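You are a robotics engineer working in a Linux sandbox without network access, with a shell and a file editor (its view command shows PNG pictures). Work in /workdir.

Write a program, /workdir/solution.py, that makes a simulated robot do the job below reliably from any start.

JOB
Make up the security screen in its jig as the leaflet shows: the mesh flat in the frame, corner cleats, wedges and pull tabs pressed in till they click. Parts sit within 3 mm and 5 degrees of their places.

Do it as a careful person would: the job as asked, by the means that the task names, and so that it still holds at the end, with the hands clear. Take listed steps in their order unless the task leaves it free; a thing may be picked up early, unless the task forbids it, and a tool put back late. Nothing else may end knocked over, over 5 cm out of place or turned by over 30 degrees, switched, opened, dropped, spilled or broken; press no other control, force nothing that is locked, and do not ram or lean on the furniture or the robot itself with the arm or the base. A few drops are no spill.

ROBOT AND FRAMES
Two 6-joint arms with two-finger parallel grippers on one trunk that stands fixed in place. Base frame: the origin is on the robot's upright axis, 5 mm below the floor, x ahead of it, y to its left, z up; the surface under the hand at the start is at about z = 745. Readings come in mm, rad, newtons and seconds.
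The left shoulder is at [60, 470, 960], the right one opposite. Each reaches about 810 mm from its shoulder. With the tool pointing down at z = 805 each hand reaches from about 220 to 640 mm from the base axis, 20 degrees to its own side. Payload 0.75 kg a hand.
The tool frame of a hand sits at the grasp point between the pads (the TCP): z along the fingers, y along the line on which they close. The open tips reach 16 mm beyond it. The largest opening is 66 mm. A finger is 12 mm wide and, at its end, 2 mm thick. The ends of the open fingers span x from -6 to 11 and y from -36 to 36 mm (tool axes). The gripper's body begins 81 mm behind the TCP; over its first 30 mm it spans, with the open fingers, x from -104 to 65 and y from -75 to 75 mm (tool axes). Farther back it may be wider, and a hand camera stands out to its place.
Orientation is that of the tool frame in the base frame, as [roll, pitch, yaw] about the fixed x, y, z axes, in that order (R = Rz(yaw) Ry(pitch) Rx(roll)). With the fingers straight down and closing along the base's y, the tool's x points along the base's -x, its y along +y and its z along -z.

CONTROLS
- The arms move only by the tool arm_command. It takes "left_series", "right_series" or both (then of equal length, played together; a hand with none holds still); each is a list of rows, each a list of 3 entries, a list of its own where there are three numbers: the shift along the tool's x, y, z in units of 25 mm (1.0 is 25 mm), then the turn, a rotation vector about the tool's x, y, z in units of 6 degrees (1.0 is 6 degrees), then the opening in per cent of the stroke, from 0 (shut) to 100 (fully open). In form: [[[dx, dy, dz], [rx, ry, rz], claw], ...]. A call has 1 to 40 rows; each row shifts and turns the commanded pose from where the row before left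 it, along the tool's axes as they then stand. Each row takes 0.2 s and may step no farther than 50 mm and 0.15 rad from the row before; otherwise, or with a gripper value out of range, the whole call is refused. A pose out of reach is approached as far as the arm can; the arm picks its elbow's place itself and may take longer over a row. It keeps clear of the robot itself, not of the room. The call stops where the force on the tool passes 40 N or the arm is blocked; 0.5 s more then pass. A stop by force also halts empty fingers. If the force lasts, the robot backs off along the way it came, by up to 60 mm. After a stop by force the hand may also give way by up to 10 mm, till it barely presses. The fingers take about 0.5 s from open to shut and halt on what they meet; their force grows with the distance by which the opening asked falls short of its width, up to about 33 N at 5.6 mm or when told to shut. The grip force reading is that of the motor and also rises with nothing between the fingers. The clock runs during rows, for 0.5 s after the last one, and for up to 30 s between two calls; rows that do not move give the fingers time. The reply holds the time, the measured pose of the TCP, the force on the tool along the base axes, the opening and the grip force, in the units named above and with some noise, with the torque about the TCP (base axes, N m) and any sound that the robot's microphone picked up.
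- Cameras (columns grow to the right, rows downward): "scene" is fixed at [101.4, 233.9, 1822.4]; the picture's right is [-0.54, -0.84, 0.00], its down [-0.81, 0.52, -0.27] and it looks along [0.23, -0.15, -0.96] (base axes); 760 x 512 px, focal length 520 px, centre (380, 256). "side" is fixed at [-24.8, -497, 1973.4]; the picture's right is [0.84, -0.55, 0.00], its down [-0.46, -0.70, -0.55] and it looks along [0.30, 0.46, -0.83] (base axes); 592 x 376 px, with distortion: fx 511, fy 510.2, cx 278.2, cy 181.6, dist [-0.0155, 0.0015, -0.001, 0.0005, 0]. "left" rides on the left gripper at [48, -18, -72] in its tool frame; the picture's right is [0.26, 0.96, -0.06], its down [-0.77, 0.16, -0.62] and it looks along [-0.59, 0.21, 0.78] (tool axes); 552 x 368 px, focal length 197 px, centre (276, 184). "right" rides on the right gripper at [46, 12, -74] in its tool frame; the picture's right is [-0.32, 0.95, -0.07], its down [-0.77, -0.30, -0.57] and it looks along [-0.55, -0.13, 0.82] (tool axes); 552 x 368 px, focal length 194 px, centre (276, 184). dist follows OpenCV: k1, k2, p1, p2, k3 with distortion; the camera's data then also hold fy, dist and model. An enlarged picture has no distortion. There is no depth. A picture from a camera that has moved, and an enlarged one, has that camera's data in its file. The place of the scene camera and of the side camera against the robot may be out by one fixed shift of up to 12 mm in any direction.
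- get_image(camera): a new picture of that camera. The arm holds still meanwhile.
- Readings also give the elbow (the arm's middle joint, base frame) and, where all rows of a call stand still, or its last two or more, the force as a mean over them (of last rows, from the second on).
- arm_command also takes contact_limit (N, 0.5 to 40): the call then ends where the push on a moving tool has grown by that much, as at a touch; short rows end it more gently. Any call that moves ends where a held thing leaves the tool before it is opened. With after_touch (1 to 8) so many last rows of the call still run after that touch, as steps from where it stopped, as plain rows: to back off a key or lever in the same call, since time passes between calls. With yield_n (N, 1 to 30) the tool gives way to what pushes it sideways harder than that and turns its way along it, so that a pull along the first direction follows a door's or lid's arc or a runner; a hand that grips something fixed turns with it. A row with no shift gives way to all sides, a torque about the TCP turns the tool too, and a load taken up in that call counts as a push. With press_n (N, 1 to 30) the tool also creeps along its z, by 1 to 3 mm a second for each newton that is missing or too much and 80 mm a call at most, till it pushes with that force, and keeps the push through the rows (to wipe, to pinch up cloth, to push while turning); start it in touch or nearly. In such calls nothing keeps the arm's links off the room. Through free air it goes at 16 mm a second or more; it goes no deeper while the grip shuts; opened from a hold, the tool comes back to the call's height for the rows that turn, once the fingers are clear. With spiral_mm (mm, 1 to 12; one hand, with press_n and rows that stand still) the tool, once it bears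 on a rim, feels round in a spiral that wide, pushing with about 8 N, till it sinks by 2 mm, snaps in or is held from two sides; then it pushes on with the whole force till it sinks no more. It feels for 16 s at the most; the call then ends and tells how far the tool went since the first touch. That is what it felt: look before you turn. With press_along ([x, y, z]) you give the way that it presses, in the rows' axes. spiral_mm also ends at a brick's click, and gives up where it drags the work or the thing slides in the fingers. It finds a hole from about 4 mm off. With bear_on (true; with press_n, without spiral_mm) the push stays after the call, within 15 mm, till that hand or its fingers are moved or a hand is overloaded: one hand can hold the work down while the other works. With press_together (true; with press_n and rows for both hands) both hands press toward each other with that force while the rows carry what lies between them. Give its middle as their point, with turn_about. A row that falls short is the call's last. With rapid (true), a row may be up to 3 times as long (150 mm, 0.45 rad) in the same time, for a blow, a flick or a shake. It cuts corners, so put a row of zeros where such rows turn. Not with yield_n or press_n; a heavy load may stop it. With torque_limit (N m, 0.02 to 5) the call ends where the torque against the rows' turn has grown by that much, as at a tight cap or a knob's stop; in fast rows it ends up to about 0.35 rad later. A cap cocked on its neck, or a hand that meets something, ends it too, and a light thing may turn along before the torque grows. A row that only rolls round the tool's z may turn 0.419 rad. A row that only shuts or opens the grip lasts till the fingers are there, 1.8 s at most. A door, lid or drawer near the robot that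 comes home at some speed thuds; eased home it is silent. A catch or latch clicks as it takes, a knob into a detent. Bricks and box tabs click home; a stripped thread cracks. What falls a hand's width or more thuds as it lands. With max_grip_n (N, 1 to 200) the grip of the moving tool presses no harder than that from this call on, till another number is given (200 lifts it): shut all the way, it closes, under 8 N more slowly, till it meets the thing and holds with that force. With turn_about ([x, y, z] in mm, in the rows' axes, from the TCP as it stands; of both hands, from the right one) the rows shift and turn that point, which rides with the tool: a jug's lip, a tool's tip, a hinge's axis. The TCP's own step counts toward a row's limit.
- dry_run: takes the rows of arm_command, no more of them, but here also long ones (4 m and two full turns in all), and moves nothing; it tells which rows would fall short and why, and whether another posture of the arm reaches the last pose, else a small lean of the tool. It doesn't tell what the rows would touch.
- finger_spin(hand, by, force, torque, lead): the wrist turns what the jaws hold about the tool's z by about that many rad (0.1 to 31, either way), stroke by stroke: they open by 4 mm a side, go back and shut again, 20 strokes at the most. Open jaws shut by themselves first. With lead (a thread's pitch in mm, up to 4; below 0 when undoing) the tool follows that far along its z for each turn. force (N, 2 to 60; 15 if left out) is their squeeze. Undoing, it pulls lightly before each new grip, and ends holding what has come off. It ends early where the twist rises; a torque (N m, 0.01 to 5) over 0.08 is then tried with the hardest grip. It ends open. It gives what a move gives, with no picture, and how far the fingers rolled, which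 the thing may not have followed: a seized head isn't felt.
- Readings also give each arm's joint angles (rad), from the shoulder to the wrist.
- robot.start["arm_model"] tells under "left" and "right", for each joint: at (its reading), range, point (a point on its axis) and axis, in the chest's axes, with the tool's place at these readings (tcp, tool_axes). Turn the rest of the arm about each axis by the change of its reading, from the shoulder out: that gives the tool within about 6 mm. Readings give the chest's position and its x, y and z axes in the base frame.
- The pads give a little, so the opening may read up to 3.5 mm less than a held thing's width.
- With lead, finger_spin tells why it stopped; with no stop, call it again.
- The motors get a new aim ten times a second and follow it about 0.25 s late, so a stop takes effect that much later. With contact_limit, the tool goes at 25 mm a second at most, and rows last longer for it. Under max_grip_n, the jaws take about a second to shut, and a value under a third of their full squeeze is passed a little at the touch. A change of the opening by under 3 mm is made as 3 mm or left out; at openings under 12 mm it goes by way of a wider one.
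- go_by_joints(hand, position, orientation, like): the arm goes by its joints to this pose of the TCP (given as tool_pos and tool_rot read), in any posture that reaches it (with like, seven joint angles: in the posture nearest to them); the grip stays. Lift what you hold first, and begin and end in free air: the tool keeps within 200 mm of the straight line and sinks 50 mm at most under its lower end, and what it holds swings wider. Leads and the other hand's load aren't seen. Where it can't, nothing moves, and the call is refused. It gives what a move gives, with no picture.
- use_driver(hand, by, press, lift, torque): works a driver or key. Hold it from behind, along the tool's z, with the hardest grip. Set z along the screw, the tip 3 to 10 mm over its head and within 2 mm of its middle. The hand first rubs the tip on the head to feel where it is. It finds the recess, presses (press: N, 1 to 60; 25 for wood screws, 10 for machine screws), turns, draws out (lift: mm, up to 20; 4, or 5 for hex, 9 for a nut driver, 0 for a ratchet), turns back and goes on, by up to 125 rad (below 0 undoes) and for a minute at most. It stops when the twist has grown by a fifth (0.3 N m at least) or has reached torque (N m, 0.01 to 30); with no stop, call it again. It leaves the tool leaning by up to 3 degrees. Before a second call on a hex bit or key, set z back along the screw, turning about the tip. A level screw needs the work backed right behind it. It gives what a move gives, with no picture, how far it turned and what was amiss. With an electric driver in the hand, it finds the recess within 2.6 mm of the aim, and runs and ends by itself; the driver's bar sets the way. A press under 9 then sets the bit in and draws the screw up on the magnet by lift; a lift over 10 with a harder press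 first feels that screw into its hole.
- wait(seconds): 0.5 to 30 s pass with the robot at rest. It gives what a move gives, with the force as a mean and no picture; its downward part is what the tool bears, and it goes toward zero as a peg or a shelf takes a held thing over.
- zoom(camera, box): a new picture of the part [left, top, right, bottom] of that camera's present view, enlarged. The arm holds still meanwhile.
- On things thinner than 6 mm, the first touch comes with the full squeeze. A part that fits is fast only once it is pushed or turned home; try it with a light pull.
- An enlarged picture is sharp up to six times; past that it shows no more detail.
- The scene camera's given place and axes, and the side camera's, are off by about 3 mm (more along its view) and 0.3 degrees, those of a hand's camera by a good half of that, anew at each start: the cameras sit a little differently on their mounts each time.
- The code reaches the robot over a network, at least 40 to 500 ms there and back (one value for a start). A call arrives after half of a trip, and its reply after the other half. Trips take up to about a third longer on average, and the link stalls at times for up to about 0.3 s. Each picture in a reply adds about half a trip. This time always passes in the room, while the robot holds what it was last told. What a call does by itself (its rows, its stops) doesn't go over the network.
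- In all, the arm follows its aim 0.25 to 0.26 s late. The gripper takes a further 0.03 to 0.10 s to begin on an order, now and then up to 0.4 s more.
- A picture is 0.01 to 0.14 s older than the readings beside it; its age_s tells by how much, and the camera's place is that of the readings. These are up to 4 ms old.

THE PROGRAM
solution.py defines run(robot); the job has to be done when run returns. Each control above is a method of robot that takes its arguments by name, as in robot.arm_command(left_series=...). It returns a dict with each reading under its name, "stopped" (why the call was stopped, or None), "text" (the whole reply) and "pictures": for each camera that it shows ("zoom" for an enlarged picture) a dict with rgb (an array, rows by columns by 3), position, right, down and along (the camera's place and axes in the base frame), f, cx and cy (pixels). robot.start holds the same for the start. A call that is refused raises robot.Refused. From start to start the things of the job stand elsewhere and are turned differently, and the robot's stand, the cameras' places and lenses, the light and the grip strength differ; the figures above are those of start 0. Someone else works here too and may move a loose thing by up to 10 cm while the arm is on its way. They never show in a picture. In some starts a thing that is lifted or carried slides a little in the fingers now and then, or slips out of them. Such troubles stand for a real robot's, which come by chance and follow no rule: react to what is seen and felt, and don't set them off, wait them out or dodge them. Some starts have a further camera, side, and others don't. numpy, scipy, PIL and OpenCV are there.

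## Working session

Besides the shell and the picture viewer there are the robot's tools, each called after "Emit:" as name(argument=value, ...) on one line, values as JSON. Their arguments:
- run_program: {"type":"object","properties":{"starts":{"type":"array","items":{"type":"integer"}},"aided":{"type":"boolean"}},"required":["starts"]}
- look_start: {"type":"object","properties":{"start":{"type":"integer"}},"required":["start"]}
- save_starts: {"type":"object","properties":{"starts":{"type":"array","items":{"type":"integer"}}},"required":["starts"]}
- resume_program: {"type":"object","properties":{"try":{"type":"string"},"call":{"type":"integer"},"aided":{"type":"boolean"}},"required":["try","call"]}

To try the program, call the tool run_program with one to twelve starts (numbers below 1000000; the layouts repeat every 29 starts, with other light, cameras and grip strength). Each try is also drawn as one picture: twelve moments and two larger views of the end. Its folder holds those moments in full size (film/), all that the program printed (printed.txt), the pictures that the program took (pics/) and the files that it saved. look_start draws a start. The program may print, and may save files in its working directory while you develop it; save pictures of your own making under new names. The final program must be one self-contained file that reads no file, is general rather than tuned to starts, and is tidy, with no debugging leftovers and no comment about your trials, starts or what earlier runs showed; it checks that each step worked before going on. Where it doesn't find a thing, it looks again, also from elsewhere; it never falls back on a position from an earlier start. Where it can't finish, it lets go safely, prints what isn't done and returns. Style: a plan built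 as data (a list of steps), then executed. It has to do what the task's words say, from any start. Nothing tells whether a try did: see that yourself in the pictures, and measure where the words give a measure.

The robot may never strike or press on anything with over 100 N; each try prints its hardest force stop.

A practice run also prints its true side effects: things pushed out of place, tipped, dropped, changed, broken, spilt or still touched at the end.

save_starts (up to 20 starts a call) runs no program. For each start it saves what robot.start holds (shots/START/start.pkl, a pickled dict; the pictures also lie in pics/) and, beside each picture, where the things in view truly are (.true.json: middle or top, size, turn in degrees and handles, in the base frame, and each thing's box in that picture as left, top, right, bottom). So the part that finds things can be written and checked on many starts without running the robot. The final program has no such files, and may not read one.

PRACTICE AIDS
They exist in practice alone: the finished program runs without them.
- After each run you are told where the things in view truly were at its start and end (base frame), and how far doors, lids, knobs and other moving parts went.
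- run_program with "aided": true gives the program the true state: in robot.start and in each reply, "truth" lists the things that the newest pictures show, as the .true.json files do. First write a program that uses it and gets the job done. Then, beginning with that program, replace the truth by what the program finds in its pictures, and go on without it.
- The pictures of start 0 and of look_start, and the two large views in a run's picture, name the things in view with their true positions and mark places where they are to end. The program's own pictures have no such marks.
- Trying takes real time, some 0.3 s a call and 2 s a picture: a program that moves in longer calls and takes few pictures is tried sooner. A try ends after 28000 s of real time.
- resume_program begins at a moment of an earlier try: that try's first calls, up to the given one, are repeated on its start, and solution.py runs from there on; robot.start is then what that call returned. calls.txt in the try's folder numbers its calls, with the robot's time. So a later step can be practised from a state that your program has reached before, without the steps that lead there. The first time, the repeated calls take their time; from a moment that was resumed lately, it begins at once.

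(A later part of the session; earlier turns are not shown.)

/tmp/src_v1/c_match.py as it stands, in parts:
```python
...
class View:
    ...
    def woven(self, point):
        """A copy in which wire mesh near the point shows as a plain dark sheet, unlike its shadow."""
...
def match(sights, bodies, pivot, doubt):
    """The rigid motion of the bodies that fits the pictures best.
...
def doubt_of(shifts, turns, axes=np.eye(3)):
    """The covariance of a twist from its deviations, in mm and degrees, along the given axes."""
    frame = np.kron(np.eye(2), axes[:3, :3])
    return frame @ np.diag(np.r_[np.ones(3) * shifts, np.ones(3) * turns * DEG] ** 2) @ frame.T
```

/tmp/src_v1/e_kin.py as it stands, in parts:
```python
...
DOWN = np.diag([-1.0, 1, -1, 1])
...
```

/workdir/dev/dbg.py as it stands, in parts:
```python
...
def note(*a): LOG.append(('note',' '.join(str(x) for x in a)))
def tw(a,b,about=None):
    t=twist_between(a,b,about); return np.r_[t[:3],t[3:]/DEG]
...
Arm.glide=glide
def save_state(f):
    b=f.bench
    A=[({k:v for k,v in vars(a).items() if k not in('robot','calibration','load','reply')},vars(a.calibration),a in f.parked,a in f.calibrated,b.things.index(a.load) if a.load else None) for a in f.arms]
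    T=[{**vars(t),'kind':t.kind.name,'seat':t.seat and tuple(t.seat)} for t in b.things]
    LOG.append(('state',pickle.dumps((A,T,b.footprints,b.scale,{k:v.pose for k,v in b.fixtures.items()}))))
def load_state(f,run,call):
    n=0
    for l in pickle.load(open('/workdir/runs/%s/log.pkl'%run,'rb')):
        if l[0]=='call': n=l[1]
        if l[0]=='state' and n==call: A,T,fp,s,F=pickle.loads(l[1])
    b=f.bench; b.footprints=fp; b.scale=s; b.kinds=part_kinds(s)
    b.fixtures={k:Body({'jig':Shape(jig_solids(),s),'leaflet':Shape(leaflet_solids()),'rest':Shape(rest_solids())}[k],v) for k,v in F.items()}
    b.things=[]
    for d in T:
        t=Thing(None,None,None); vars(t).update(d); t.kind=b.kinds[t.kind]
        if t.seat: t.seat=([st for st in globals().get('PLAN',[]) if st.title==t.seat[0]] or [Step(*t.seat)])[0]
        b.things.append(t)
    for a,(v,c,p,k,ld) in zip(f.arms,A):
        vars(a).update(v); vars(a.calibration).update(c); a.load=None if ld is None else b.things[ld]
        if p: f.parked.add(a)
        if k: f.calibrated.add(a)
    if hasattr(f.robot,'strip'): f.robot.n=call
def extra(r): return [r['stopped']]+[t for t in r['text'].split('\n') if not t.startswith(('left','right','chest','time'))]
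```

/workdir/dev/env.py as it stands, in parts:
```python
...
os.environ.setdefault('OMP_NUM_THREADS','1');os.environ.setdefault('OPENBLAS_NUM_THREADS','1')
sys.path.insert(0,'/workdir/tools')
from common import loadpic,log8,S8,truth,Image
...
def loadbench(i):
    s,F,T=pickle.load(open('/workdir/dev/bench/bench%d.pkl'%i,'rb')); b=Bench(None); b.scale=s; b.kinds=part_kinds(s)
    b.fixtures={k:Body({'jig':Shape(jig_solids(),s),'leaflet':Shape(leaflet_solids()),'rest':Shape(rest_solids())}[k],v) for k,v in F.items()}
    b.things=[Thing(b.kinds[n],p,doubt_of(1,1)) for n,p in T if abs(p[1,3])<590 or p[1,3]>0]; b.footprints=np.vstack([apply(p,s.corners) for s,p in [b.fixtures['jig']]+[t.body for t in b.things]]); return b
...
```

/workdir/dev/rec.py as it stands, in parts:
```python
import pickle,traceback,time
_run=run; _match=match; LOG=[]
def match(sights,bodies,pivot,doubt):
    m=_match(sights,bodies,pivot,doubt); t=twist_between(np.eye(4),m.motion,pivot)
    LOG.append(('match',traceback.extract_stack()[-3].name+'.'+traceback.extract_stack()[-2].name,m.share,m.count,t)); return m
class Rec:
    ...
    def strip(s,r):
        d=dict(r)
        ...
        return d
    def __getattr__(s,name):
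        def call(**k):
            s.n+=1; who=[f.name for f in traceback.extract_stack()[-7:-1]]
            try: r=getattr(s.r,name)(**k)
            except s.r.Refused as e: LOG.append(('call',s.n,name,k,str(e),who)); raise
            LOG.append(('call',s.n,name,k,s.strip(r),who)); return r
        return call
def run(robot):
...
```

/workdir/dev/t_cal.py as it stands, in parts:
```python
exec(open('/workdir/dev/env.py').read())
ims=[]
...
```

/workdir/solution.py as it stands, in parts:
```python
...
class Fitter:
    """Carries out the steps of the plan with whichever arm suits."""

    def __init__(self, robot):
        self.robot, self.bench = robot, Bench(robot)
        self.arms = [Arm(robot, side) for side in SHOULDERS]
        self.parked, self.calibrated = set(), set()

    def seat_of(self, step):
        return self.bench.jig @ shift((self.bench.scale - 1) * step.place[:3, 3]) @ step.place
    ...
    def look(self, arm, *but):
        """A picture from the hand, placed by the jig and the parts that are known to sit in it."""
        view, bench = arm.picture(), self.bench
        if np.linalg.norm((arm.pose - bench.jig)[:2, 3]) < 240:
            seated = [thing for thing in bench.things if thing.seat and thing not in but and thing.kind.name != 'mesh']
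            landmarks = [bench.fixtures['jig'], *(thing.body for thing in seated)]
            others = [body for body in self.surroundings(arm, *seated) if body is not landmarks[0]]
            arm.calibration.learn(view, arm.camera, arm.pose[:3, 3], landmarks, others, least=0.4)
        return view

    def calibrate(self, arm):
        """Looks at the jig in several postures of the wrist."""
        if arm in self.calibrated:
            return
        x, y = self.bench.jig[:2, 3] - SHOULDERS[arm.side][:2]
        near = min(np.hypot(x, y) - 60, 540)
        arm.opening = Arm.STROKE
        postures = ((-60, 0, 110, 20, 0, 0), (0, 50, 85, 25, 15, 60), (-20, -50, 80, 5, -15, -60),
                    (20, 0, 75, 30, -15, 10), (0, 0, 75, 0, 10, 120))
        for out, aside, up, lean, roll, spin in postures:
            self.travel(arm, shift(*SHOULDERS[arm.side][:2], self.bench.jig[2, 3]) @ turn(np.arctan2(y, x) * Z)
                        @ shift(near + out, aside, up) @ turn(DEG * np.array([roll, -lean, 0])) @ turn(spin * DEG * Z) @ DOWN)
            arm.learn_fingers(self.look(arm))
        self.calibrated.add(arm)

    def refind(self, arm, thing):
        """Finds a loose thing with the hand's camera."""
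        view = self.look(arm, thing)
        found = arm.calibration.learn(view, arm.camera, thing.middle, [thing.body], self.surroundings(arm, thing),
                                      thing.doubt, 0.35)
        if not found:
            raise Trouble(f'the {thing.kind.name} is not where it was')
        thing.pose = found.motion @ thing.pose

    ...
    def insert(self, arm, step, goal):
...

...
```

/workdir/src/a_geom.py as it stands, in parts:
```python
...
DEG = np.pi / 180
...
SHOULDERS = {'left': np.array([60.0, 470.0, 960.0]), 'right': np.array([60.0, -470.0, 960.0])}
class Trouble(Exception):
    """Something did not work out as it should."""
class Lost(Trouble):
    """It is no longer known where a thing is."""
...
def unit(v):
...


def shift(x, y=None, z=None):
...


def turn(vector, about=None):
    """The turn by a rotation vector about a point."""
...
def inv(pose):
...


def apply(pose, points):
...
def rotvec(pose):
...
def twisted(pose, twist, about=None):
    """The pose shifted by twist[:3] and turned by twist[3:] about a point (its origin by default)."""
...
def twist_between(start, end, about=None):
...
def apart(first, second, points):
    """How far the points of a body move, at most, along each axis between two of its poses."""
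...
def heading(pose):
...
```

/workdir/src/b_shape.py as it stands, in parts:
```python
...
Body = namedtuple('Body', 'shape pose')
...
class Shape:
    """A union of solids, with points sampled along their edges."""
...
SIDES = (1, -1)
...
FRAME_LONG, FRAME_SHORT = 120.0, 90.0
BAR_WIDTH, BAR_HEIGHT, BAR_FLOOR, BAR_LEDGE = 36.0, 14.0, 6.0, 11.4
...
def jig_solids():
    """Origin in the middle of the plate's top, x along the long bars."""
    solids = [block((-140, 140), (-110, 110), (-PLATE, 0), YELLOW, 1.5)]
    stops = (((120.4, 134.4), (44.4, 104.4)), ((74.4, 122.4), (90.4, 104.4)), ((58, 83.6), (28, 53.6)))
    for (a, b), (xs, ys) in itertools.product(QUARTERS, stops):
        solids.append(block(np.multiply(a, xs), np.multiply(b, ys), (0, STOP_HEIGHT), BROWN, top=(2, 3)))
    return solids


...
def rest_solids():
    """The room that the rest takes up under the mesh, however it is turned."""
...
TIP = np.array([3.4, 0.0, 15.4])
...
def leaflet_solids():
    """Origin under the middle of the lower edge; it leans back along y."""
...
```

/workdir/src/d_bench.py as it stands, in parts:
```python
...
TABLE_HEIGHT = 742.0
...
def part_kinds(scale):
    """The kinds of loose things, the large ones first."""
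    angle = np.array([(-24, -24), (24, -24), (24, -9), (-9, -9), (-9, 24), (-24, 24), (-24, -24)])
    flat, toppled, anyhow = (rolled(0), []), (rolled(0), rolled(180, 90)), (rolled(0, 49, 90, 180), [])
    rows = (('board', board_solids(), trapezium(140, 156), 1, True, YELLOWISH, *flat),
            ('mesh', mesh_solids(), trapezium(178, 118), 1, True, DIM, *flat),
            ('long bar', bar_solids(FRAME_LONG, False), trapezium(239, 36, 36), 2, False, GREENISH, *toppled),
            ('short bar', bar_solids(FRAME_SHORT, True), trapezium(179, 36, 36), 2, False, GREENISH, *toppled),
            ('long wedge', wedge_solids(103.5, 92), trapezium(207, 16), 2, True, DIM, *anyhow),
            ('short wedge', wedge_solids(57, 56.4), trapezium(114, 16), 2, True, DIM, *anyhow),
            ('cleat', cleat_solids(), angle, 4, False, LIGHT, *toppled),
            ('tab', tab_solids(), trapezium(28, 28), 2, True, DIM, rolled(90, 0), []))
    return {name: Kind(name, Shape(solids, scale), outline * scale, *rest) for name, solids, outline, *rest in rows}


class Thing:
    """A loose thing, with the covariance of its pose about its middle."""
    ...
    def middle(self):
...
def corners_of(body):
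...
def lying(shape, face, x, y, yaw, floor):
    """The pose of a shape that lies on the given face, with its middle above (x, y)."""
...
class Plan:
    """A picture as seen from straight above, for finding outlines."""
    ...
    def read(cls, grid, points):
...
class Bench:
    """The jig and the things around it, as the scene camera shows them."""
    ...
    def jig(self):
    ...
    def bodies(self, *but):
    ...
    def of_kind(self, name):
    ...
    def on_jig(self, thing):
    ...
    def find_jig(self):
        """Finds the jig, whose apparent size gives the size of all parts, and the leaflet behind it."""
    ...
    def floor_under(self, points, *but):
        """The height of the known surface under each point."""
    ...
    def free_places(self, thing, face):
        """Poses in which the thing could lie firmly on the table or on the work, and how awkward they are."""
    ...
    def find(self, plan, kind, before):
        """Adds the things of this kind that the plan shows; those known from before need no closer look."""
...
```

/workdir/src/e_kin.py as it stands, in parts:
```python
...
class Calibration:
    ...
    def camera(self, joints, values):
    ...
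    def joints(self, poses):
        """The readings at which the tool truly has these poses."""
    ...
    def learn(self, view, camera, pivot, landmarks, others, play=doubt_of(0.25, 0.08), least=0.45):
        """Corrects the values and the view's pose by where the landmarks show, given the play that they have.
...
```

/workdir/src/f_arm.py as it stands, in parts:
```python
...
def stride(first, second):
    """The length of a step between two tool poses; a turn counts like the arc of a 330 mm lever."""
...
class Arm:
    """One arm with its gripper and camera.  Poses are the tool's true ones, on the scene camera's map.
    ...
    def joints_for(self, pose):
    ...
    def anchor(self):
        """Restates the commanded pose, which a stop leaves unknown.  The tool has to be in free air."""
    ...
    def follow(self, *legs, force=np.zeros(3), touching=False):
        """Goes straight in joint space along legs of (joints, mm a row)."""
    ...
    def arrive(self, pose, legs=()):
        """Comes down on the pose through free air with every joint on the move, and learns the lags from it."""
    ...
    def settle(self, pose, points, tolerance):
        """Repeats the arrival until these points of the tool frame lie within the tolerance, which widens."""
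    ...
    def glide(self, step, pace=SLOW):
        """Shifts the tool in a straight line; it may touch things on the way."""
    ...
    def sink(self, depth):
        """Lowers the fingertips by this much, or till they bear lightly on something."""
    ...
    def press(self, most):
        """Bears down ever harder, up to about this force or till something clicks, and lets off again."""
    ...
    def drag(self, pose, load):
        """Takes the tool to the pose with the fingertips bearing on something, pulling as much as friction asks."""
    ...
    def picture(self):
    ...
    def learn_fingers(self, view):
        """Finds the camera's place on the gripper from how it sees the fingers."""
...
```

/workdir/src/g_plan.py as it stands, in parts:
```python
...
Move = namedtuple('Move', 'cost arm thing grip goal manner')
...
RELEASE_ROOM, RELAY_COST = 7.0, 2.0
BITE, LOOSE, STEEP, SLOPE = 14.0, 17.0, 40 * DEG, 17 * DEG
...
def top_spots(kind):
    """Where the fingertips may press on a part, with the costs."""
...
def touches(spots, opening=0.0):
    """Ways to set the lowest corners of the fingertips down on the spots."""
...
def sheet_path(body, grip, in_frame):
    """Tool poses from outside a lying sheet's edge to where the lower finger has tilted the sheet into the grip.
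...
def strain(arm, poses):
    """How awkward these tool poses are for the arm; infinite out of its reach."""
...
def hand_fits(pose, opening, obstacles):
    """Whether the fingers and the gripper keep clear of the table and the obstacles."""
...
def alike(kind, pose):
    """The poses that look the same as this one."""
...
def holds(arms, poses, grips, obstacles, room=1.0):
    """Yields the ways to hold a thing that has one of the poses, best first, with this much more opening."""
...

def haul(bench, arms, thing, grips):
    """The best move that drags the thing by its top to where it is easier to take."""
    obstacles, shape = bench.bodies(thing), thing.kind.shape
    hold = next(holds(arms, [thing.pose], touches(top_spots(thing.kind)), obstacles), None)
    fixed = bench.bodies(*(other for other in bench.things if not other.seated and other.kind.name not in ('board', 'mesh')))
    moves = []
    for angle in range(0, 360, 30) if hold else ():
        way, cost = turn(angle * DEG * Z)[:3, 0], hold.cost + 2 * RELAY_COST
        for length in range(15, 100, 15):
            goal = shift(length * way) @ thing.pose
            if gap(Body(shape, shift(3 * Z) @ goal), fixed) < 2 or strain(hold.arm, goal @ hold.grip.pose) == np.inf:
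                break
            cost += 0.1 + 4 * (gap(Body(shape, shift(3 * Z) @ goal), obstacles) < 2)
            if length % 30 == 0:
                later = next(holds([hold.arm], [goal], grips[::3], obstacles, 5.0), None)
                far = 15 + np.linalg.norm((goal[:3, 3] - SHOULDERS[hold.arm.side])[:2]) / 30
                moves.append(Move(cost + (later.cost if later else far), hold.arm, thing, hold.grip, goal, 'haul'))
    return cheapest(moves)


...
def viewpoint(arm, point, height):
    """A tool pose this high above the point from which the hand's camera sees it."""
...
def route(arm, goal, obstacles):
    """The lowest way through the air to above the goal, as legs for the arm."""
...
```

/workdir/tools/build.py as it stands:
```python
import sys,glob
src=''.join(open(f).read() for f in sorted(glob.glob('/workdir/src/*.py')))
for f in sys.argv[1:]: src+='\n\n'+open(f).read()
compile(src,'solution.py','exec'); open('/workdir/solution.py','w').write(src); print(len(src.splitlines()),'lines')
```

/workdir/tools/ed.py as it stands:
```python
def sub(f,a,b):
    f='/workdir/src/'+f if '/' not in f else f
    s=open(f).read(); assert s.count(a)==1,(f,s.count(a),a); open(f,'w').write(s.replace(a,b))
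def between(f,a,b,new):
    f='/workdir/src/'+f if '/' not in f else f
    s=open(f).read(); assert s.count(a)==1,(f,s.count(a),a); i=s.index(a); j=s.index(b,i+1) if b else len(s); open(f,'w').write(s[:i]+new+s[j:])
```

```bash
cd /workdir && cat > src/h_work.py <<'E'
# ---------------------------------------------------------------- the work

PADS = np.array([(x, y, 15.0) for x in (-25, 30) for y in (-15, 15)])
MOST_ROUNDS, MOST_KNOCKS = 16, 4
LIGHT_PUSH, FIRM_PUSH = 6.0, 30.0


def nearest_alike(thing, seat):
    return min(alike(thing.kind, seat), key=lambda pose: stride(pose, thing.pose))


def misfit(thing, seat):
    """How far the thing's corners are from their places at most: sideways, and in height."""
    gaps = apart(thing.pose, nearest_alike(thing, seat), thing.kind.shape.corners)
    return gaps[:2].max(), gaps[2]


class Fitter:
    """Carries out the steps of the plan with whichever arm suits."""

    def __init__(self, robot):
        self.bench, self.arms = Bench(robot), [Arm(robot, side) for side in SHOULDERS]
        self.parked, self.calibrated = set(), set()
        self.step = self.move = None
        self.shunned, self.clues = [], []

    # ---- getting about

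    def park(self, arm):
        if arm not in self.parked:
            way = np.sign(SHOULDERS[arm.side][1])
            pose = shift(190, way * 660, 1030) @ turn(way * 0.9 * Z) @ DOWN
            arm.anchor()
            arm.follow(*route(arm, pose, self.bench.bodies(arm.load)))
            self.parked.add(arm)

    def travel(self, arm, pose):
        for other in self.arms:
            if other is not arm:
                self.park(other)
        self.parked.discard(arm)
        arm.anchor()
        arm.arrive(pose, route(arm, pose, self.bench.bodies(arm.load)))

    def nearest_arm(self, point):
        return min(self.arms, key=lambda arm: np.linalg.norm(point - SHOULDERS[arm.side]) + 60 * (arm in self.parked))

    # ---- looking

    def survey(self):
        for arm in self.arms:
            self.park(arm)
        if 'jig' not in self.bench.fixtures:
            self.bench.find_jig()
        self.bench.survey()

    def surroundings(self, arm, *but):
        if arm.load:
            arm.load.pose = arm.pose @ arm.load_in_tool
        return [arm.fingers, *self.bench.bodies(*but)]

    def look(self, arm):
        """A picture from the hand, placed by the jig and the parts that are known to sit in it."""
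        view, bench = arm.picture(), self.bench
        if np.linalg.norm((arm.pose - bench.jig)[:2, 3]) < 240:
            seated = [thing for thing in bench.things if thing.seated and thing.kind.name != 'mesh']
            landmarks = [bench.fixtures['jig'], *(thing.body for thing in seated)]
            others = [body for body in self.surroundings(arm, *seated) if body is not landmarks[0]]
            arm.calibration.learn(view, arm.camera, arm.pose[:3, 3], landmarks, others, least=0.4)
        return view

    def calibrate(self, arm):
        """Looks at the jig in several postures of the wrist."""
        if arm in self.calibrated:
            return
        x, y = self.bench.jig[:2, 3] - SHOULDERS[arm.side][:2]
        toward = shift(*SHOULDERS[arm.side][:2], self.bench.jig[2, 3]) @ turn(np.arctan2(y, x) * Z)
        near = min(np.hypot(x, y) - 60, 540)
        arm.opening = Arm.STROKE
        postures = ((-60, 0, 110, 20, 0, 0), (0, 50, 85, 25, 15, 60), (-20, -50, 80, 5, -15, -60),
                    (20, 0, 75, 30, -15, 10), (0, 0, 75, 0, 10, 120))
        for out, aside, up, lean, roll, spin in postures:
            self.travel(arm, toward @ shift(near + out, aside, up) @ turn(DEG * np.array([roll, -lean, 0]))
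                        @ turn(spin * DEG * Z) @ DOWN)
            arm.learn_fingers(self.look(arm))
        self.calibrated.add(arm)

    def refind(self, arm, thing):
        """Finds a loose thing with the hand's camera."""
        view = self.look(arm)
        view = view.woven(thing.middle) if thing.kind.name == 'mesh' else view
        found = arm.calibration.learn(view, arm.camera, thing.middle, [thing.body], self.surroundings(arm, thing),
                                      thing.doubt, 0.35)
        if not found:
            raise Lost(thing, 'is not where it was')
        thing.pose = found.motion @ thing.pose

    def inspect(self, arm, thing):
        """Goes to look at a thing from above."""
        self.calibrate(arm)
        arm.opening = Arm.STROKE
        self.travel(arm, viewpoint(arm, thing.middle, 60))
        self.refind(arm, thing)

    def search(self, kind):
        """Looks with the hands for the parts of a kind that the scene camera has not found."""
        bench = self.bench
        spots = [*self.clues[-1:], bench.jig[:3, 3], *(board.middle for board in bench.of_kind('board'))]
        spots += [(x, y) for y in (500, 300, 100, -100, -300, -500) for x in (330, 560)]
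        for x, y, *_ in spots:
            if len(bench.of_kind(kind.name)) == kind.count:
                return
            point = np.array([x, y, TABLE_HEIGHT])
            arm = self.nearest_arm(point)
            self.calibrate(arm)
            arm.opening = 0
            if hand_fits(viewpoint(arm, point, 140), 0, bench.bodies()):
                self.travel(arm, viewpoint(arm, point, 140))
                bench.find(Plan(self.look(arm)), kind, [])

    def watch_load(self, arm, *slacks):
        """Finds where the load sits in the fingers, trying these multiples of the usual play."""
        view, thing = self.look(arm), arm.load
        sights = [(view, self.surroundings(arm, thing))]
        doubt = doubt_of((0.5, 0.3, 0.5), (1.5, 0.8, 0.5), arm.pose)
        trials = [match(sights, [thing.body], apply(arm.pose, TIP - 4 * Z), slack ** 2 * doubt) for slack in slacks]
        thing.pose = max(zip(trials, slacks), key=lambda pair: pair[0].score - 1.5 * pair[1])[0].motion @ thing.pose
        arm.load_in_tool = inv(arm.pose) @ thing.pose

    # ---- handling

    def pick(self, move):
        _, arm, thing, grip, *_ = move
        self.calibrate(arm)
        arm.opening = grip.opening
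        self.travel(arm, shift((grip.depth + 28) * Z) @ thing.pose @ grip.pose)
        for _ in range(2):
            self.refind(arm, thing)
            arm.settle(shift((grip.depth + 5) * Z) @ thing.pose @ grip.pose, PADS, (1.2, 1.2, 2.0))
        arm.sink((arm.tip - apply(thing.pose @ grip.pose, TIP))[2])
        arm.grip(0)
        if not -3.5 < arm.width - grip.width < 3:
            self.shunned.append(grip.pose)
            raise Lost(thing, 'was missed by the fingers')
        arm.load, arm.load_in_tool, arm.load_width = thing, inv(arm.pose) @ thing.pose, arm.width
        arm.load_in_tool[1, 3] -= apply(arm.load_in_tool @ grip.pose, TIP)[1]
        arm.glide(35 * Z, 9.0)
        self.watch_load(arm, 3.0, 8.0)

    def bring(self, move, height, slack=1.0):
        """Holds the load at this height exactly above its goal."""
        _, arm, thing, grip, goal, _ = move
        corners = thing.kind.shape.corners

        def target():
            """At the end of the arm's reach, the load is left to droop."""
            level = goal @ inv(arm.load_in_tool)
            tilt = rotvec(goal @ grip.pose @ inv(level)) * (1, 1, 0)
            for share in (0, 0.3, 0.6, 1):
                pose = turn(share * tilt, apply(level, TIP)) @ level
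                if np.allclose(arm.joints_for(pose), arm.calibration.joints(pose)):
                    dip = (apply(goal, corners) - apply(pose @ arm.load_in_tool, corners))[:, 2].max()
                    return shift((height + dip) * Z) @ pose
            self.shunned.append(grip.pose)
            raise Trouble(f'the arm cannot get the {thing.kind.name} there as it is held')

        self.travel(arm, shift(18 * Z) @ target())
        self.watch_load(arm, 2.0, 8.0)
        for attempt in range(6):
            tolerance = slack * 1.12 ** attempt * np.array([0.5, 0.5, 1.4])
            arm.settle(target(), apply(arm.load_in_tool, corners), tolerance)
            self.watch_load(arm, 1.0, 6.0)
            if (apart(arm.pose, target(), apply(arm.load_in_tool, corners)) < 1.5 * tolerance).all():
                return
        raise Trouble(f'the {thing.kind.name} does not come to rest above its place')

    def lower(self, move, beyond=0.0):
        """Lowers the load till it is at its goal where the fingers hold it."""
        arm = move.arm
        arm.sink((arm.tip - apply(move.goal @ inv(arm.load_in_tool), TIP))[2] + beyond)

    def release(self, arm):
        arm.load.pose, arm.load = arm.pose @ arm.load_in_tool, None
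        arm.grip(arm.width + RELEASE_ROOM + 1)
        arm.glide(30 * Z, 8.0)

    def set_down(self, move):
        _, arm, thing, _, goal, _ = move
        shape = thing.kind.shape
        self.bring(move, 6.0, 3.0)
        self.lower(move, 0.8)
        self.release(arm)
        face = min(thing.kind.faces, key=lambda face: np.linalg.norm((face - goal)[2, :3]))
        floor = corners_of(Body(shape, goal))[:, 2].min()
        thing.pose = lying(shape, face, *thing.middle[:2], heading(thing.pose), floor)
        thing.doubt = doubt_of((2.5, 2.5, 0.7), (2, 1, 3), turn(heading(thing.pose) * Z))

    def touch(self, arm, thing, grip):
        """Sets the fingertips down on the thing; gives how much higher than expected they met it."""
        self.calibrate(arm)
        arm.opening, pose = grip.opening, thing.pose @ grip.pose
        self.travel(arm, shift(25 * Z) @ pose)
        self.look(arm)
        arm.settle(shift(8 * Z) @ pose, PADS, (1.2, 1.2, 2.0))
        arm.sink((arm.tip - apply(pose, TIP))[2] + 2.5)
        return (arm.tip - apply(pose, TIP))[2]

    # ---- the manners of a move

    def relay(self, move):
        self.pick(move)
        self.set_down(move)

    def haul(self, move):
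        _, arm, thing, grip, goal, _ = move
        self.touch(arm, thing, grip)
        start = arm.pose
        arm.drag(goal @ inv(thing.pose) @ start, LIGHT_PUSH)
        twist = twist_between(start, arm.pose, apply(start, TIP)) * (1, 1, 0, 0, 0, 1)
        thing.pose, way = twisted(thing.pose, twist, apply(start, TIP)), np.linalg.norm(twist[:3])
        thing.doubt = doubt_of((1.5 + way / 8, 1.5 + way / 8, 0.7), (1, 1, 1 + way / 12))
        arm.glide(30 * Z, 8.0)

    def seat(self, move):
        _, arm, thing, grip, goal, _ = move
        self.pick(move)
        move = move._replace(goal=goal @ shift(-self.step.outward * Y))
        for _ in range(4):
            self.bring(move, self.step.height)
            clicks = arm.clicks
            self.lower(move)
            arm.press(LIGHT_PUSH)
            self.watch_load(arm, 2.0, 6.0)
            if arm.clicks > clicks or misfit(thing, goal)[1] < 4.5:
                break
            arm.glide(15 * Z)
        else:
            self.shunned.append(grip.pose)
            raise Trouble(f'the {thing.kind.name} does not go in')
        thing.clicked = self.step.clicks and (arm.clicks > clicks or arm.press(FIRM_PUSH))
        self.release(arm)
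        thing.doubt = doubt_of(1.5, (2, 1.5, 1.5), thing.pose)
        if not thing.clicked:
            self.refind(arm, thing)

    def spread(self, move):
        """Takes the mesh by its faces and lays it on the frame, far edge first."""
        _, arm, thing, grip, goal, _ = move
        self.inspect(arm, thing)
        thing.doubt, arm.opening = doubt_of(1.0, 0.7), grip.opening
        outside, under, *tilting = sheet_path(thing.body, grip, False)
        self.travel(arm, outside)
        arm.settle(outside, PADS, (2.0, 2.0, 2.0))
        self.look(arm)
        arm.glide((under - arm.pose)[:3, 3])
        in_tool = inv(grip.pose) @ shift((apply(under, TIP) - arm.tip) * (1, 1, 0) @ thing.pose[:3, :3])
        arm.grip(LOOSE)
        self.look(arm)
        arm.follow(*((arm.joints_for(pose), 9.0) for pose in tilting))
        self.look(arm)
        arm.grip(0)
        arm.load, arm.load_in_tool, arm.load_width = thing, in_tool, arm.width
        arm.glide(35 * Z, 9.0)
        self.look(arm)
        outside, *tilting = sheet_path(Body(thing.kind.shape, goal), grip._replace(pose=inv(arm.load_in_tool)), True)
        self.travel(arm, shift(25 * Z) @ tilting[-1])
        self.look(arm)
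        arm.settle(shift(15 * Z) @ tilting[-1], apply(arm.load_in_tool, thing.kind.shape.corners), (1.5, 1.5, 3.0))
        self.look(arm)
        arm.glide((tilting[-1] - arm.pose)[2, 3] * Z)
        arm.load = None
        arm.grip(LOOSE)
        self.look(arm)
        arm.follow(*((arm.joints_for(pose), 9.0) for pose in tilting[-2::-1]))
        self.look(arm)
        arm.glide((outside - tilting[0])[:3, 3])
        arm.glide(30 * Z, 8.0)
        thing.pose, thing.doubt = shift(1.3 * Z) @ goal, doubt_of((5, 5, 1), (1, 1, 3))

    # ---- finishing a part that has been put in

    def press_home(self, thing, seat):
        """Presses on the part where it stands highest, till it sits; tells whether it does."""
        spots = top_spots(thing.kind)
        for attempt in range(4):
            aside, high = misfit(thing, seat)
            if thing.clicked or aside < 2.5 and high < 2.5 and (attempt == 3 or not self.step.clicks):
                return True
            weighted = [(*spot, cost - apply(thing.pose, spot)[2] / 2) for *spot, cost in spots]
            hold = next(holds(self.arms, [thing.pose], touches(weighted), self.bench.bodies(thing)), None)
            if not hold or attempt == 3 or aside > 4 or high > 6:
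                break
            self.touch(hold.arm, thing, hold.grip)
            thing.clicked = hold.arm.press(FIRM_PUSH + 3 * attempt if self.step.clicks else 2 * LIGHT_PUSH)
            hold.arm.glide(30 * Z, 8.0)
            pressed = apply(hold.grip.pose, TIP)
            spots = [(*spot, cost + 3 * (np.linalg.norm(spot - pressed) < 10)) for *spot, cost in spots]
            if not thing.clicked:
                self.refind(hold.arm, thing)
        return False

    def ease_in(self, thing, seat):
        """Slides the mesh on the frame till it lies in its recess; tells whether it does."""
        goal = nearest_alike(thing, seat)
        for _ in range(3):
            self.inspect(self.nearest_arm(thing.middle), thing)
            if misfit(thing, goal)[0] < 1.2:
                return True
            hold = next(holds(self.arms, [thing.pose], touches(top_spots(thing.kind), 45), self.bench.bodies(thing)))
            beyond = shift(1.5 * unit((goal - thing.pose)[:3, 3] * (1, 1, 0))) @ goal
            twist = twist_between(thing.pose, beyond) * (1, 1, 0, 0, 0, 1)
            self.haul(Move(0, hold.arm, thing, hold.grip, twisted(thing.pose, twist), 'haul'))
        return True

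    # ---- the steps

    def advance(self):
        """Does the next thing that the step needs; tells whether the step is done."""
        bench, step = self.bench, self.step
        seat = bench.jig @ shift((bench.scale - 1) * step.place[:3, 3]) @ step.place
        self.search(bench.kinds[step.kind])
        things = [thing for thing in bench.of_kind(step.kind) if not thing.seated]
        if not things:
            raise Trouble(f'no {step.kind} is to be found')
        things = list(filter(bench.on_jig, things)) or things
        for thing in things:
            if misfit(thing, seat)[0] < 25 and step.finish(self, thing, seat):
                thing.pose, thing.seated = nearest_alike(thing, seat), True
                return True
        self.move = step.choose(bench, self.arms, things, seat, self.shunned)
        if not self.move:
            self.inspect(self.nearest_arm(things[0].middle), things[0])
            raise Trouble(f'no hand can take the {step.kind} as it lies')
        if self.move.manner == 'haul':
            self.inspect(self.move.arm, self.move.thing)
        getattr(self, self.move.manner)(self.move)
        return False

    def free_hands(self):
        """Lays down what the hands hold, and lifts them clear."""
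        for arm in set(self.arms) - self.parked:
            with contextlib.suppress(Trouble):
                if arm.load:
                    arm.glide(20 * Z)
                    self.set_down(put_aside(self.bench, self.move))
            if arm.load:
                corners = corners_of(Body(arm.load.kind.shape, arm.pose @ arm.load_in_tool))
                arm.sink(max((corners[:, 2] - self.bench.floor_under(corners, arm.load)).min(), 1))
                self.release(arm)
            else:
                arm.grip(arm.width + 12)
                arm.glide(30 * Z, 8.0)

    def carry_out(self, step):
        """Works at the step till it has been checked as done; after trouble, it begins again with a new look."""
        self.step, self.shunned = step, []
        troubled, stale = False, not any(thing.seated for thing in self.bench.of_kind(step.kind))
        for _ in range(MOST_ROUNDS):
            try:
                if troubled:
                    self.free_hands()
                if troubled or stale:
                    self.survey()
                troubled = stale = False
                if self.advance():
                    return
            except Trouble as trouble:
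                print(f'{step.title}: {trouble}')
                troubled = True
                if isinstance(trouble, Lost):
                    self.bench.things.remove(trouble.thing)
                    self.clues.append(trouble.thing.middle)
            if sum(arm.knocks for arm in self.arms) >= MOST_KNOCKS:
                raise Trouble('the arms keep meeting something')
        raise Trouble('it has not worked after many attempts')


# ---------------------------------------------------------------- the plan

# place: in the jig's frame; the part is lined up at this height above it, and this far outward, before it goes in.
Step = namedtuple('Step', 'title kind place clicks choose finish height outward',
                  defaults=(False, part_move, Fitter.press_home, 13.0, 0.0))
NEAR, RIGHT, FAR, LEFT = range(4)


def frame_side(side, inward=0.0, up=0.0, along=0.0):
    """A pose on one side of the frame, in the jig's frame."""
    half, reach = (FRAME_LONG, FRAME_SHORT)[::SIDES[side % 2]]
    return turn(side * np.pi / 2 * Z) @ shift(along * half, inward - reach, up)


PLAN = [
    Step('far long bar', 'long bar', frame_side(FAR)),
    Step('near long bar', 'long bar', frame_side(NEAR)),
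    Step('left short bar', 'short bar', frame_side(LEFT), height=19.0, outward=1.2),
    Step('right short bar', 'short bar', frame_side(RIGHT), height=19.0, outward=1.2),
    Step('far left cleat', 'cleat', frame_side(LEFT, 0, 6.2, -1), clicks=True),
    Step('far right cleat', 'cleat', frame_side(FAR, 0, 6.2, -1), clicks=True),
    Step('near right cleat', 'cleat', frame_side(RIGHT, 0, 6.2, -1), clicks=True),
    Step('near left cleat', 'cleat', frame_side(NEAR, 0, 6.2, -1), clicks=True),
    Step('mesh', 'mesh', shift(BAR_LEDGE * Z), choose=sheet_move, finish=Fitter.ease_in),
    Step('far long wedge', 'long wedge', frame_side(FAR, 24.1, 7), clicks=True),
    Step('near long wedge', 'long wedge', frame_side(NEAR, 24.1, 7), clicks=True),
    Step('right short wedge', 'short wedge', frame_side(RIGHT, 24.1, 7), clicks=True),
    Step('left short wedge', 'short wedge', frame_side(LEFT, 24.1, 7), clicks=True),
    Step('left pull tab', 'tab', frame_side(LEFT, 8.6, 6.2), clicks=True, height=20.0),
    Step('right pull tab', 'tab', frame_side(RIGHT, 8.6, 6.2), clicks=True, height=20.0),
]


def run(robot):
    fitter, done = Fitter(robot), 0
    try:
        for step in PLAN:
            fitter.carry_out(step)
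            done += 1
    except (Trouble, robot.Refused) as trouble:
        print(f'Giving up: {trouble}.')
    with contextlib.suppress(Trouble, robot.Refused):
        fitter.free_hands()
        for arm in fitter.arms:
            fitter.park(arm)
    print('Not done: ' + ', '.join(step.title for step in PLAN[done:]) if PLAN[done:] else 'The screen is made up.')
E
python3 - <<'E'
import sys; sys.path.insert(0,'/workdir/tools')
from ed import *
sub('g_plan.py','''def haul(bench''','''def put_aside(bench, move):
    """A move that ends this one by laying its thing down wherever that is easy."""
    _, arm, thing, grip, *_ = move
    face = min(thing.kind.faces, key=lambda face: np.linalg.norm((face - arm.pose @ arm.load_in_tool)[2, :3]))
    places, crowding = bench.free_places(thing, face)
    costs = crowding + strain(arm, places @ inv(arm.load_in_tool)) if len(places) else []
    for k in np.argsort(costs)[:300]:
        if costs[k] < np.inf and hand_fits(places[k] @ inv(arm.load_in_tool), grip.opening, bench.bodies(thing)):
            return move._replace(goal=places[k])
    raise Trouble(f'there is no room for the {thing.kind.name}')


def haul(bench''')
E
python3 - <<'E'
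s=open('/workdir/dev/env.py').read()
s=s.replace("b.fixtures={k:Body({'jig':Shape(jig_solids(),s),'leaflet':Shape(leaflet_solids()),'rest':Shape(rest_solids())}[k],v) for k,v in F.items()}","b.fixtures.update({k:Body({'jig':Shape(jig_solids(),s),'leaflet':Shape(leaflet_solids()),'rest':Shape(rest_solids())}[k],v) for k,v in F.items() if k not in SHOULDERS})")
open('/workdir/dev/env.py','w').write(s)
E
cat > dev/t_plan.py <<'E'
exec(open('/workdir/dev/env.py').read())
class R: pass
for i in map(int,sys.argv[1:]):
    b=loadbench(i); r=R(); r.start=pickle.load(open('/workdir/shots/%d/start.pkl'%i,'rb')); f=Fitter(r); f.bench=b; out=[]; t0=time.time()
    for st in PLAN:
        kind=st.kind; seat=b.jig@shift((b.scale-1)*st.place[:3,3])@st.place; T=[t for t in b.of_kind(kind) if not t.seated]; txt=''.join(w[0] for w in kind.split()).upper()+':'
        for hop in range(6):
            if not T: break
            mv=st.choose(b,f.arms,list(filter(b.on_jig,T)) or T,seat,[])
            if not mv: txt+='XXX'; T[0].pose=seat; T[0].seated=True; break
            txt+=mv.arm.side[0]+{'haul':'~','relay':'^' if b.on_jig(Thing(mv.thing.kind,mv.goal,0)) else '_'}.get(mv.manner,'')+('%.0f'%mv.cost if mv.cost>2.5 and mv.manner in('seat','spread') else ''); mv.thing.pose=mv.goal
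            if mv.manner=='spread': txt+=str(apply(inv(seat)@mv.goal@mv.grip.pose,TIP)[:2].round())+str(np.degrees(np.arctan2(*(mv.goal@mv.grip.pose)[1::-1,2])).round())+'y%+d'%round((mv.goal@mv.grip.pose)[2,1])
            if mv.manner in('seat','spread'): mv.thing.seated=True; break
            face=min(mv.thing.kind.faces,key=lambda face:np.linalg.norm((face-mv.goal)[2,:3]))
            mv.thing.pose=lying(mv.thing.kind.shape,face,*mv.thing.middle[:2],heading(mv.goal),corners_of(mv.thing.body)[:,2].min())
        out.append(txt)
    print(i,' '.join(out),'%.0fs'%(time.time()-t0),flush=True)
E
(timeout 560 python3 dev/t_plan.py 0 1 3 4 5 7 > /tmp/p1.txt 2>&1 &) ; timeout 560 python3 dev/t_plan.py 8 9 10 11 12 14 > /tmp/p2.txt 2>&1; sleep 5; cat /tmp/p1.txt /tmp/p2.txt
```

```text
0 LB:l LB:l SB:l SB:l C:l C:r C:l C:l M:r[76. -0.]95.0y+1 LW:l3 LW:r SW:r SW:l3 T:l T:r3 3s
1 LB:l4 LB:l SB:l SB:l^r C:l C:r C:l C:l M:XXX LW:r_l LW:r SW:r SW:r_l T:l T:l_r 9s
3 LB:l LB:l SB:l SB:l C:l C:r C:l C:l M:r[ 73. -19.]69.0y+1 LW:r LW:r SW:r SW:r_l T:l T:l 5s
4 LB:l3 LB:l SB:l SB:l~l^r C:l C:r C:r C:l M:r[74. -0.]89.0y+1 LW:r3 LW:r SW:r SW:r_l T:l T:l_r 9s
5 LB:l_r LB:l_r SB:l SB:l^r C:r3 C:r C:r C:l M:r[74. -0.]84.0y+1 LW:r LW:r SW:r SW:r T:l_r T:l_r 12s
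7 LB:l^r6 LB:l~l SB:l SB:l^r C:l C:l_r C:l_r C:l M:r[ 83. -21.]70.0y+1 LW:r3 LW:r SW:r SW:r_l T:l T:r_r 18s
8 LB:l3 LB:l SB:l SB:l^r C:l C:r3 C:l C:l M:r[ 81. -21.]78.0y+1 LW:r_l LW:r SW:r SW:r_l_l_l_l_l_ T:l T:r 41s
9 LB:l LB:l SB:l SB:l C:l C:l4 C:l C:l M:r[ 83. -21.]78.0y+1 LW:r_l LW:r4 SW:r SW:r_l T:l T:l 7s
10 LB:l_r LB:l SB:l SB:l^r C:l3 C:r C:r C:l M:XXX LW:r LW:r SW:r SW:r T:r T:l_r 7s
11 LB:l3 LB:l SB:l SB:l^r C:l C:r C:r C:l M:r[78. -0.]91.0y+1 LW:r3 LW:r SW:r SW: T:l T:l_r 5s
12 LB:l LB:l SB:l SB:l^r C:l C:r C:l C:l M:r[ 80. -20.]77.0y+1 LW:r LW:r7 SW:r SW:r_l T:l T:r_r 8s
14 LB:l^r LB:l SB:l SB:l^r C:l C:r C:r C:l M:r[80. -0.]83.0y+1 LW:r LW:r SW:r SW:r T:l T:l_r 8s
```

```bash
cd /workdir && ls runs/015_start0 runs/015_start0/film | head -30; ls runs/014_start1/pics | head -5; python3 - <<'E'
import sys; sys.path.insert(0,'/workdir/tools')
from ed import *
sub('/workdir/dev/rec.py',"            s.n+=1; who","            if s.n>1100: raise SystemExit('call cap')\n            s.n+=1; who")
between('/workdir/dev/dbg.py','def save_state(f):',None,'''def save_state(f):
    b=f.bench
    A=[({k:v for k,v in vars(a).items() if k not in('robot','calibration','load')},vars(a.calibration),a in f.parked,a in f.calibrated) for a in f.arms]
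    T=[{**vars(t),'kind':t.kind.name} for t in b.things]
    LOG.append(('state',pickle.dumps((A,T,b.footprints,b.scale,{k:v.pose for k,v in b.fixtures.items()}))))
def load_state(f,blob):
    A,T,fp,s,F=pickle.loads(blob)
    b=f.bench; b.footprints=fp; b.scale=s; b.kinds=part_kinds(s)
    b.fixtures.update({k:Body({'jig':Shape(jig_solids(),s),'leaflet':Shape(leaflet_solids()),'rest':Shape(rest_solids())}[k],v) for k,v in F.items() if k not in SHOULDERS})
    b.things=[]
    for d in T:
        t=Thing(None,None,None); vars(t).update(d); t.kind=b.kinds[t.kind]; b.things.append(t)
    for a,(v,c,p,k) in zip(f.arms,A):
        vars(a).update(v); vars(a.calibration).update(c)
        if p: f.parked.add(a)
        if k: f.calibrated.add(a)
RESUME=[]; LAST=99
_co=Fitter.carry_out; _init=Fitter.__init__
def init(f,robot):
    _init(f,robot); f.skip=0
    if robot.start['time']>1:
        for run_ in RESUME:
            t=None
            for l in pickle.load(open('/workdir/runs/%s/log.pkl'%run_,'rb')):
                if l[0]=='call' and isinstance(l[4],dict): t,n=l[4].get('time'),l[1]
                if l[0]=='state' and t and abs(t-robot.start['time'])<.15 and not f.skip: load_state(f,l[1]); f.skip=sum(t.seated for t in f.bench.things); robot.n=n
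        assert f.skip,'no state'
def carry_out(f,step):
    k=[s.title for s in PLAN].index(step.title)
    if k<f.skip or k>LAST: return
    note('STEP',k,step.title); _co(f,step); save_state(f)
Fitter.carry_out=carry_out; Fitter.__init__=init
def logged(cls,name,fmt):
    old=getattr(cls,name)
    def new(s,*a,**k):
        try: r=old(s,*a,**k)
        except Trouble as e: note('  !',name,e); raise
        note('  ',name,fmt(s,r,*a)); return r
    setattr(cls,name,new)
def seat_of(f): return f.bench.jig@shift((f.bench.scale-1)*f.step.place[:3,3])@f.step.place
def off(f,t):
    g=nearest_alike(t,seat_of(f)); return tw(np.eye(4),inv(g)@t.pose,t.kind.shape.middle)
def gtxt(m): return '%s cost %.1f at %s z %s'%(m.arm.side,m.cost,apply(m.grip.pose,TIP),np.degrees(np.arcsin(m.grip.pose[:2,2])).round())
for n in ('seat','spread'): logged(Fitter,n,lambda f,r,m:'%s off %s click %s'%(gtxt(m),off(f,m.thing),m.thing.clicked))
for n in ('relay','haul'): logged(Fitter,n,lambda f,r,m:'%s to %s'%(gtxt(m),m.thing.middle))
logged(Fitter,'pick',lambda f,r,m:'w %.1f in hand %s'%(m.arm.width,tw(np.eye(4),m.grip.pose@m.arm.load_in_tool,apply(m.grip.pose,TIP))))
logged(Fitter,'touch',lambda f,r,*a:'%.1f'%r)
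logged(Fitter,'lower',lambda f,r,m,*a:'%s'%tw(np.eye(4),inv(m.goal)@m.arm.pose@m.arm.load_in_tool,m.thing.kind.shape.middle))
logged(Fitter,'inspect',lambda f,r,a,t:'%s'%off(f,t))
logged(Arm,'press',lambda a,r,F:'%s %s'%(F,r))
''')
E
python3 tools/build.py dev/dbg.py dev/rec.py
```

```text
runs/015_start0:
calls.txt
film
film.png
pics
printed.txt
solution.py

runs/015_start0/film:
00_0s.png
01_0s.png
02_0s.png
03_5s.png
04_5s.png
05_5s.png
06_5s.png
07_5s.png
08_5s.png
09_7s.png
10_7s.png
11_7s.png
000_left.json
000_left.png
000_right.json
000_right.png
000_scene.json
1949 lines
```

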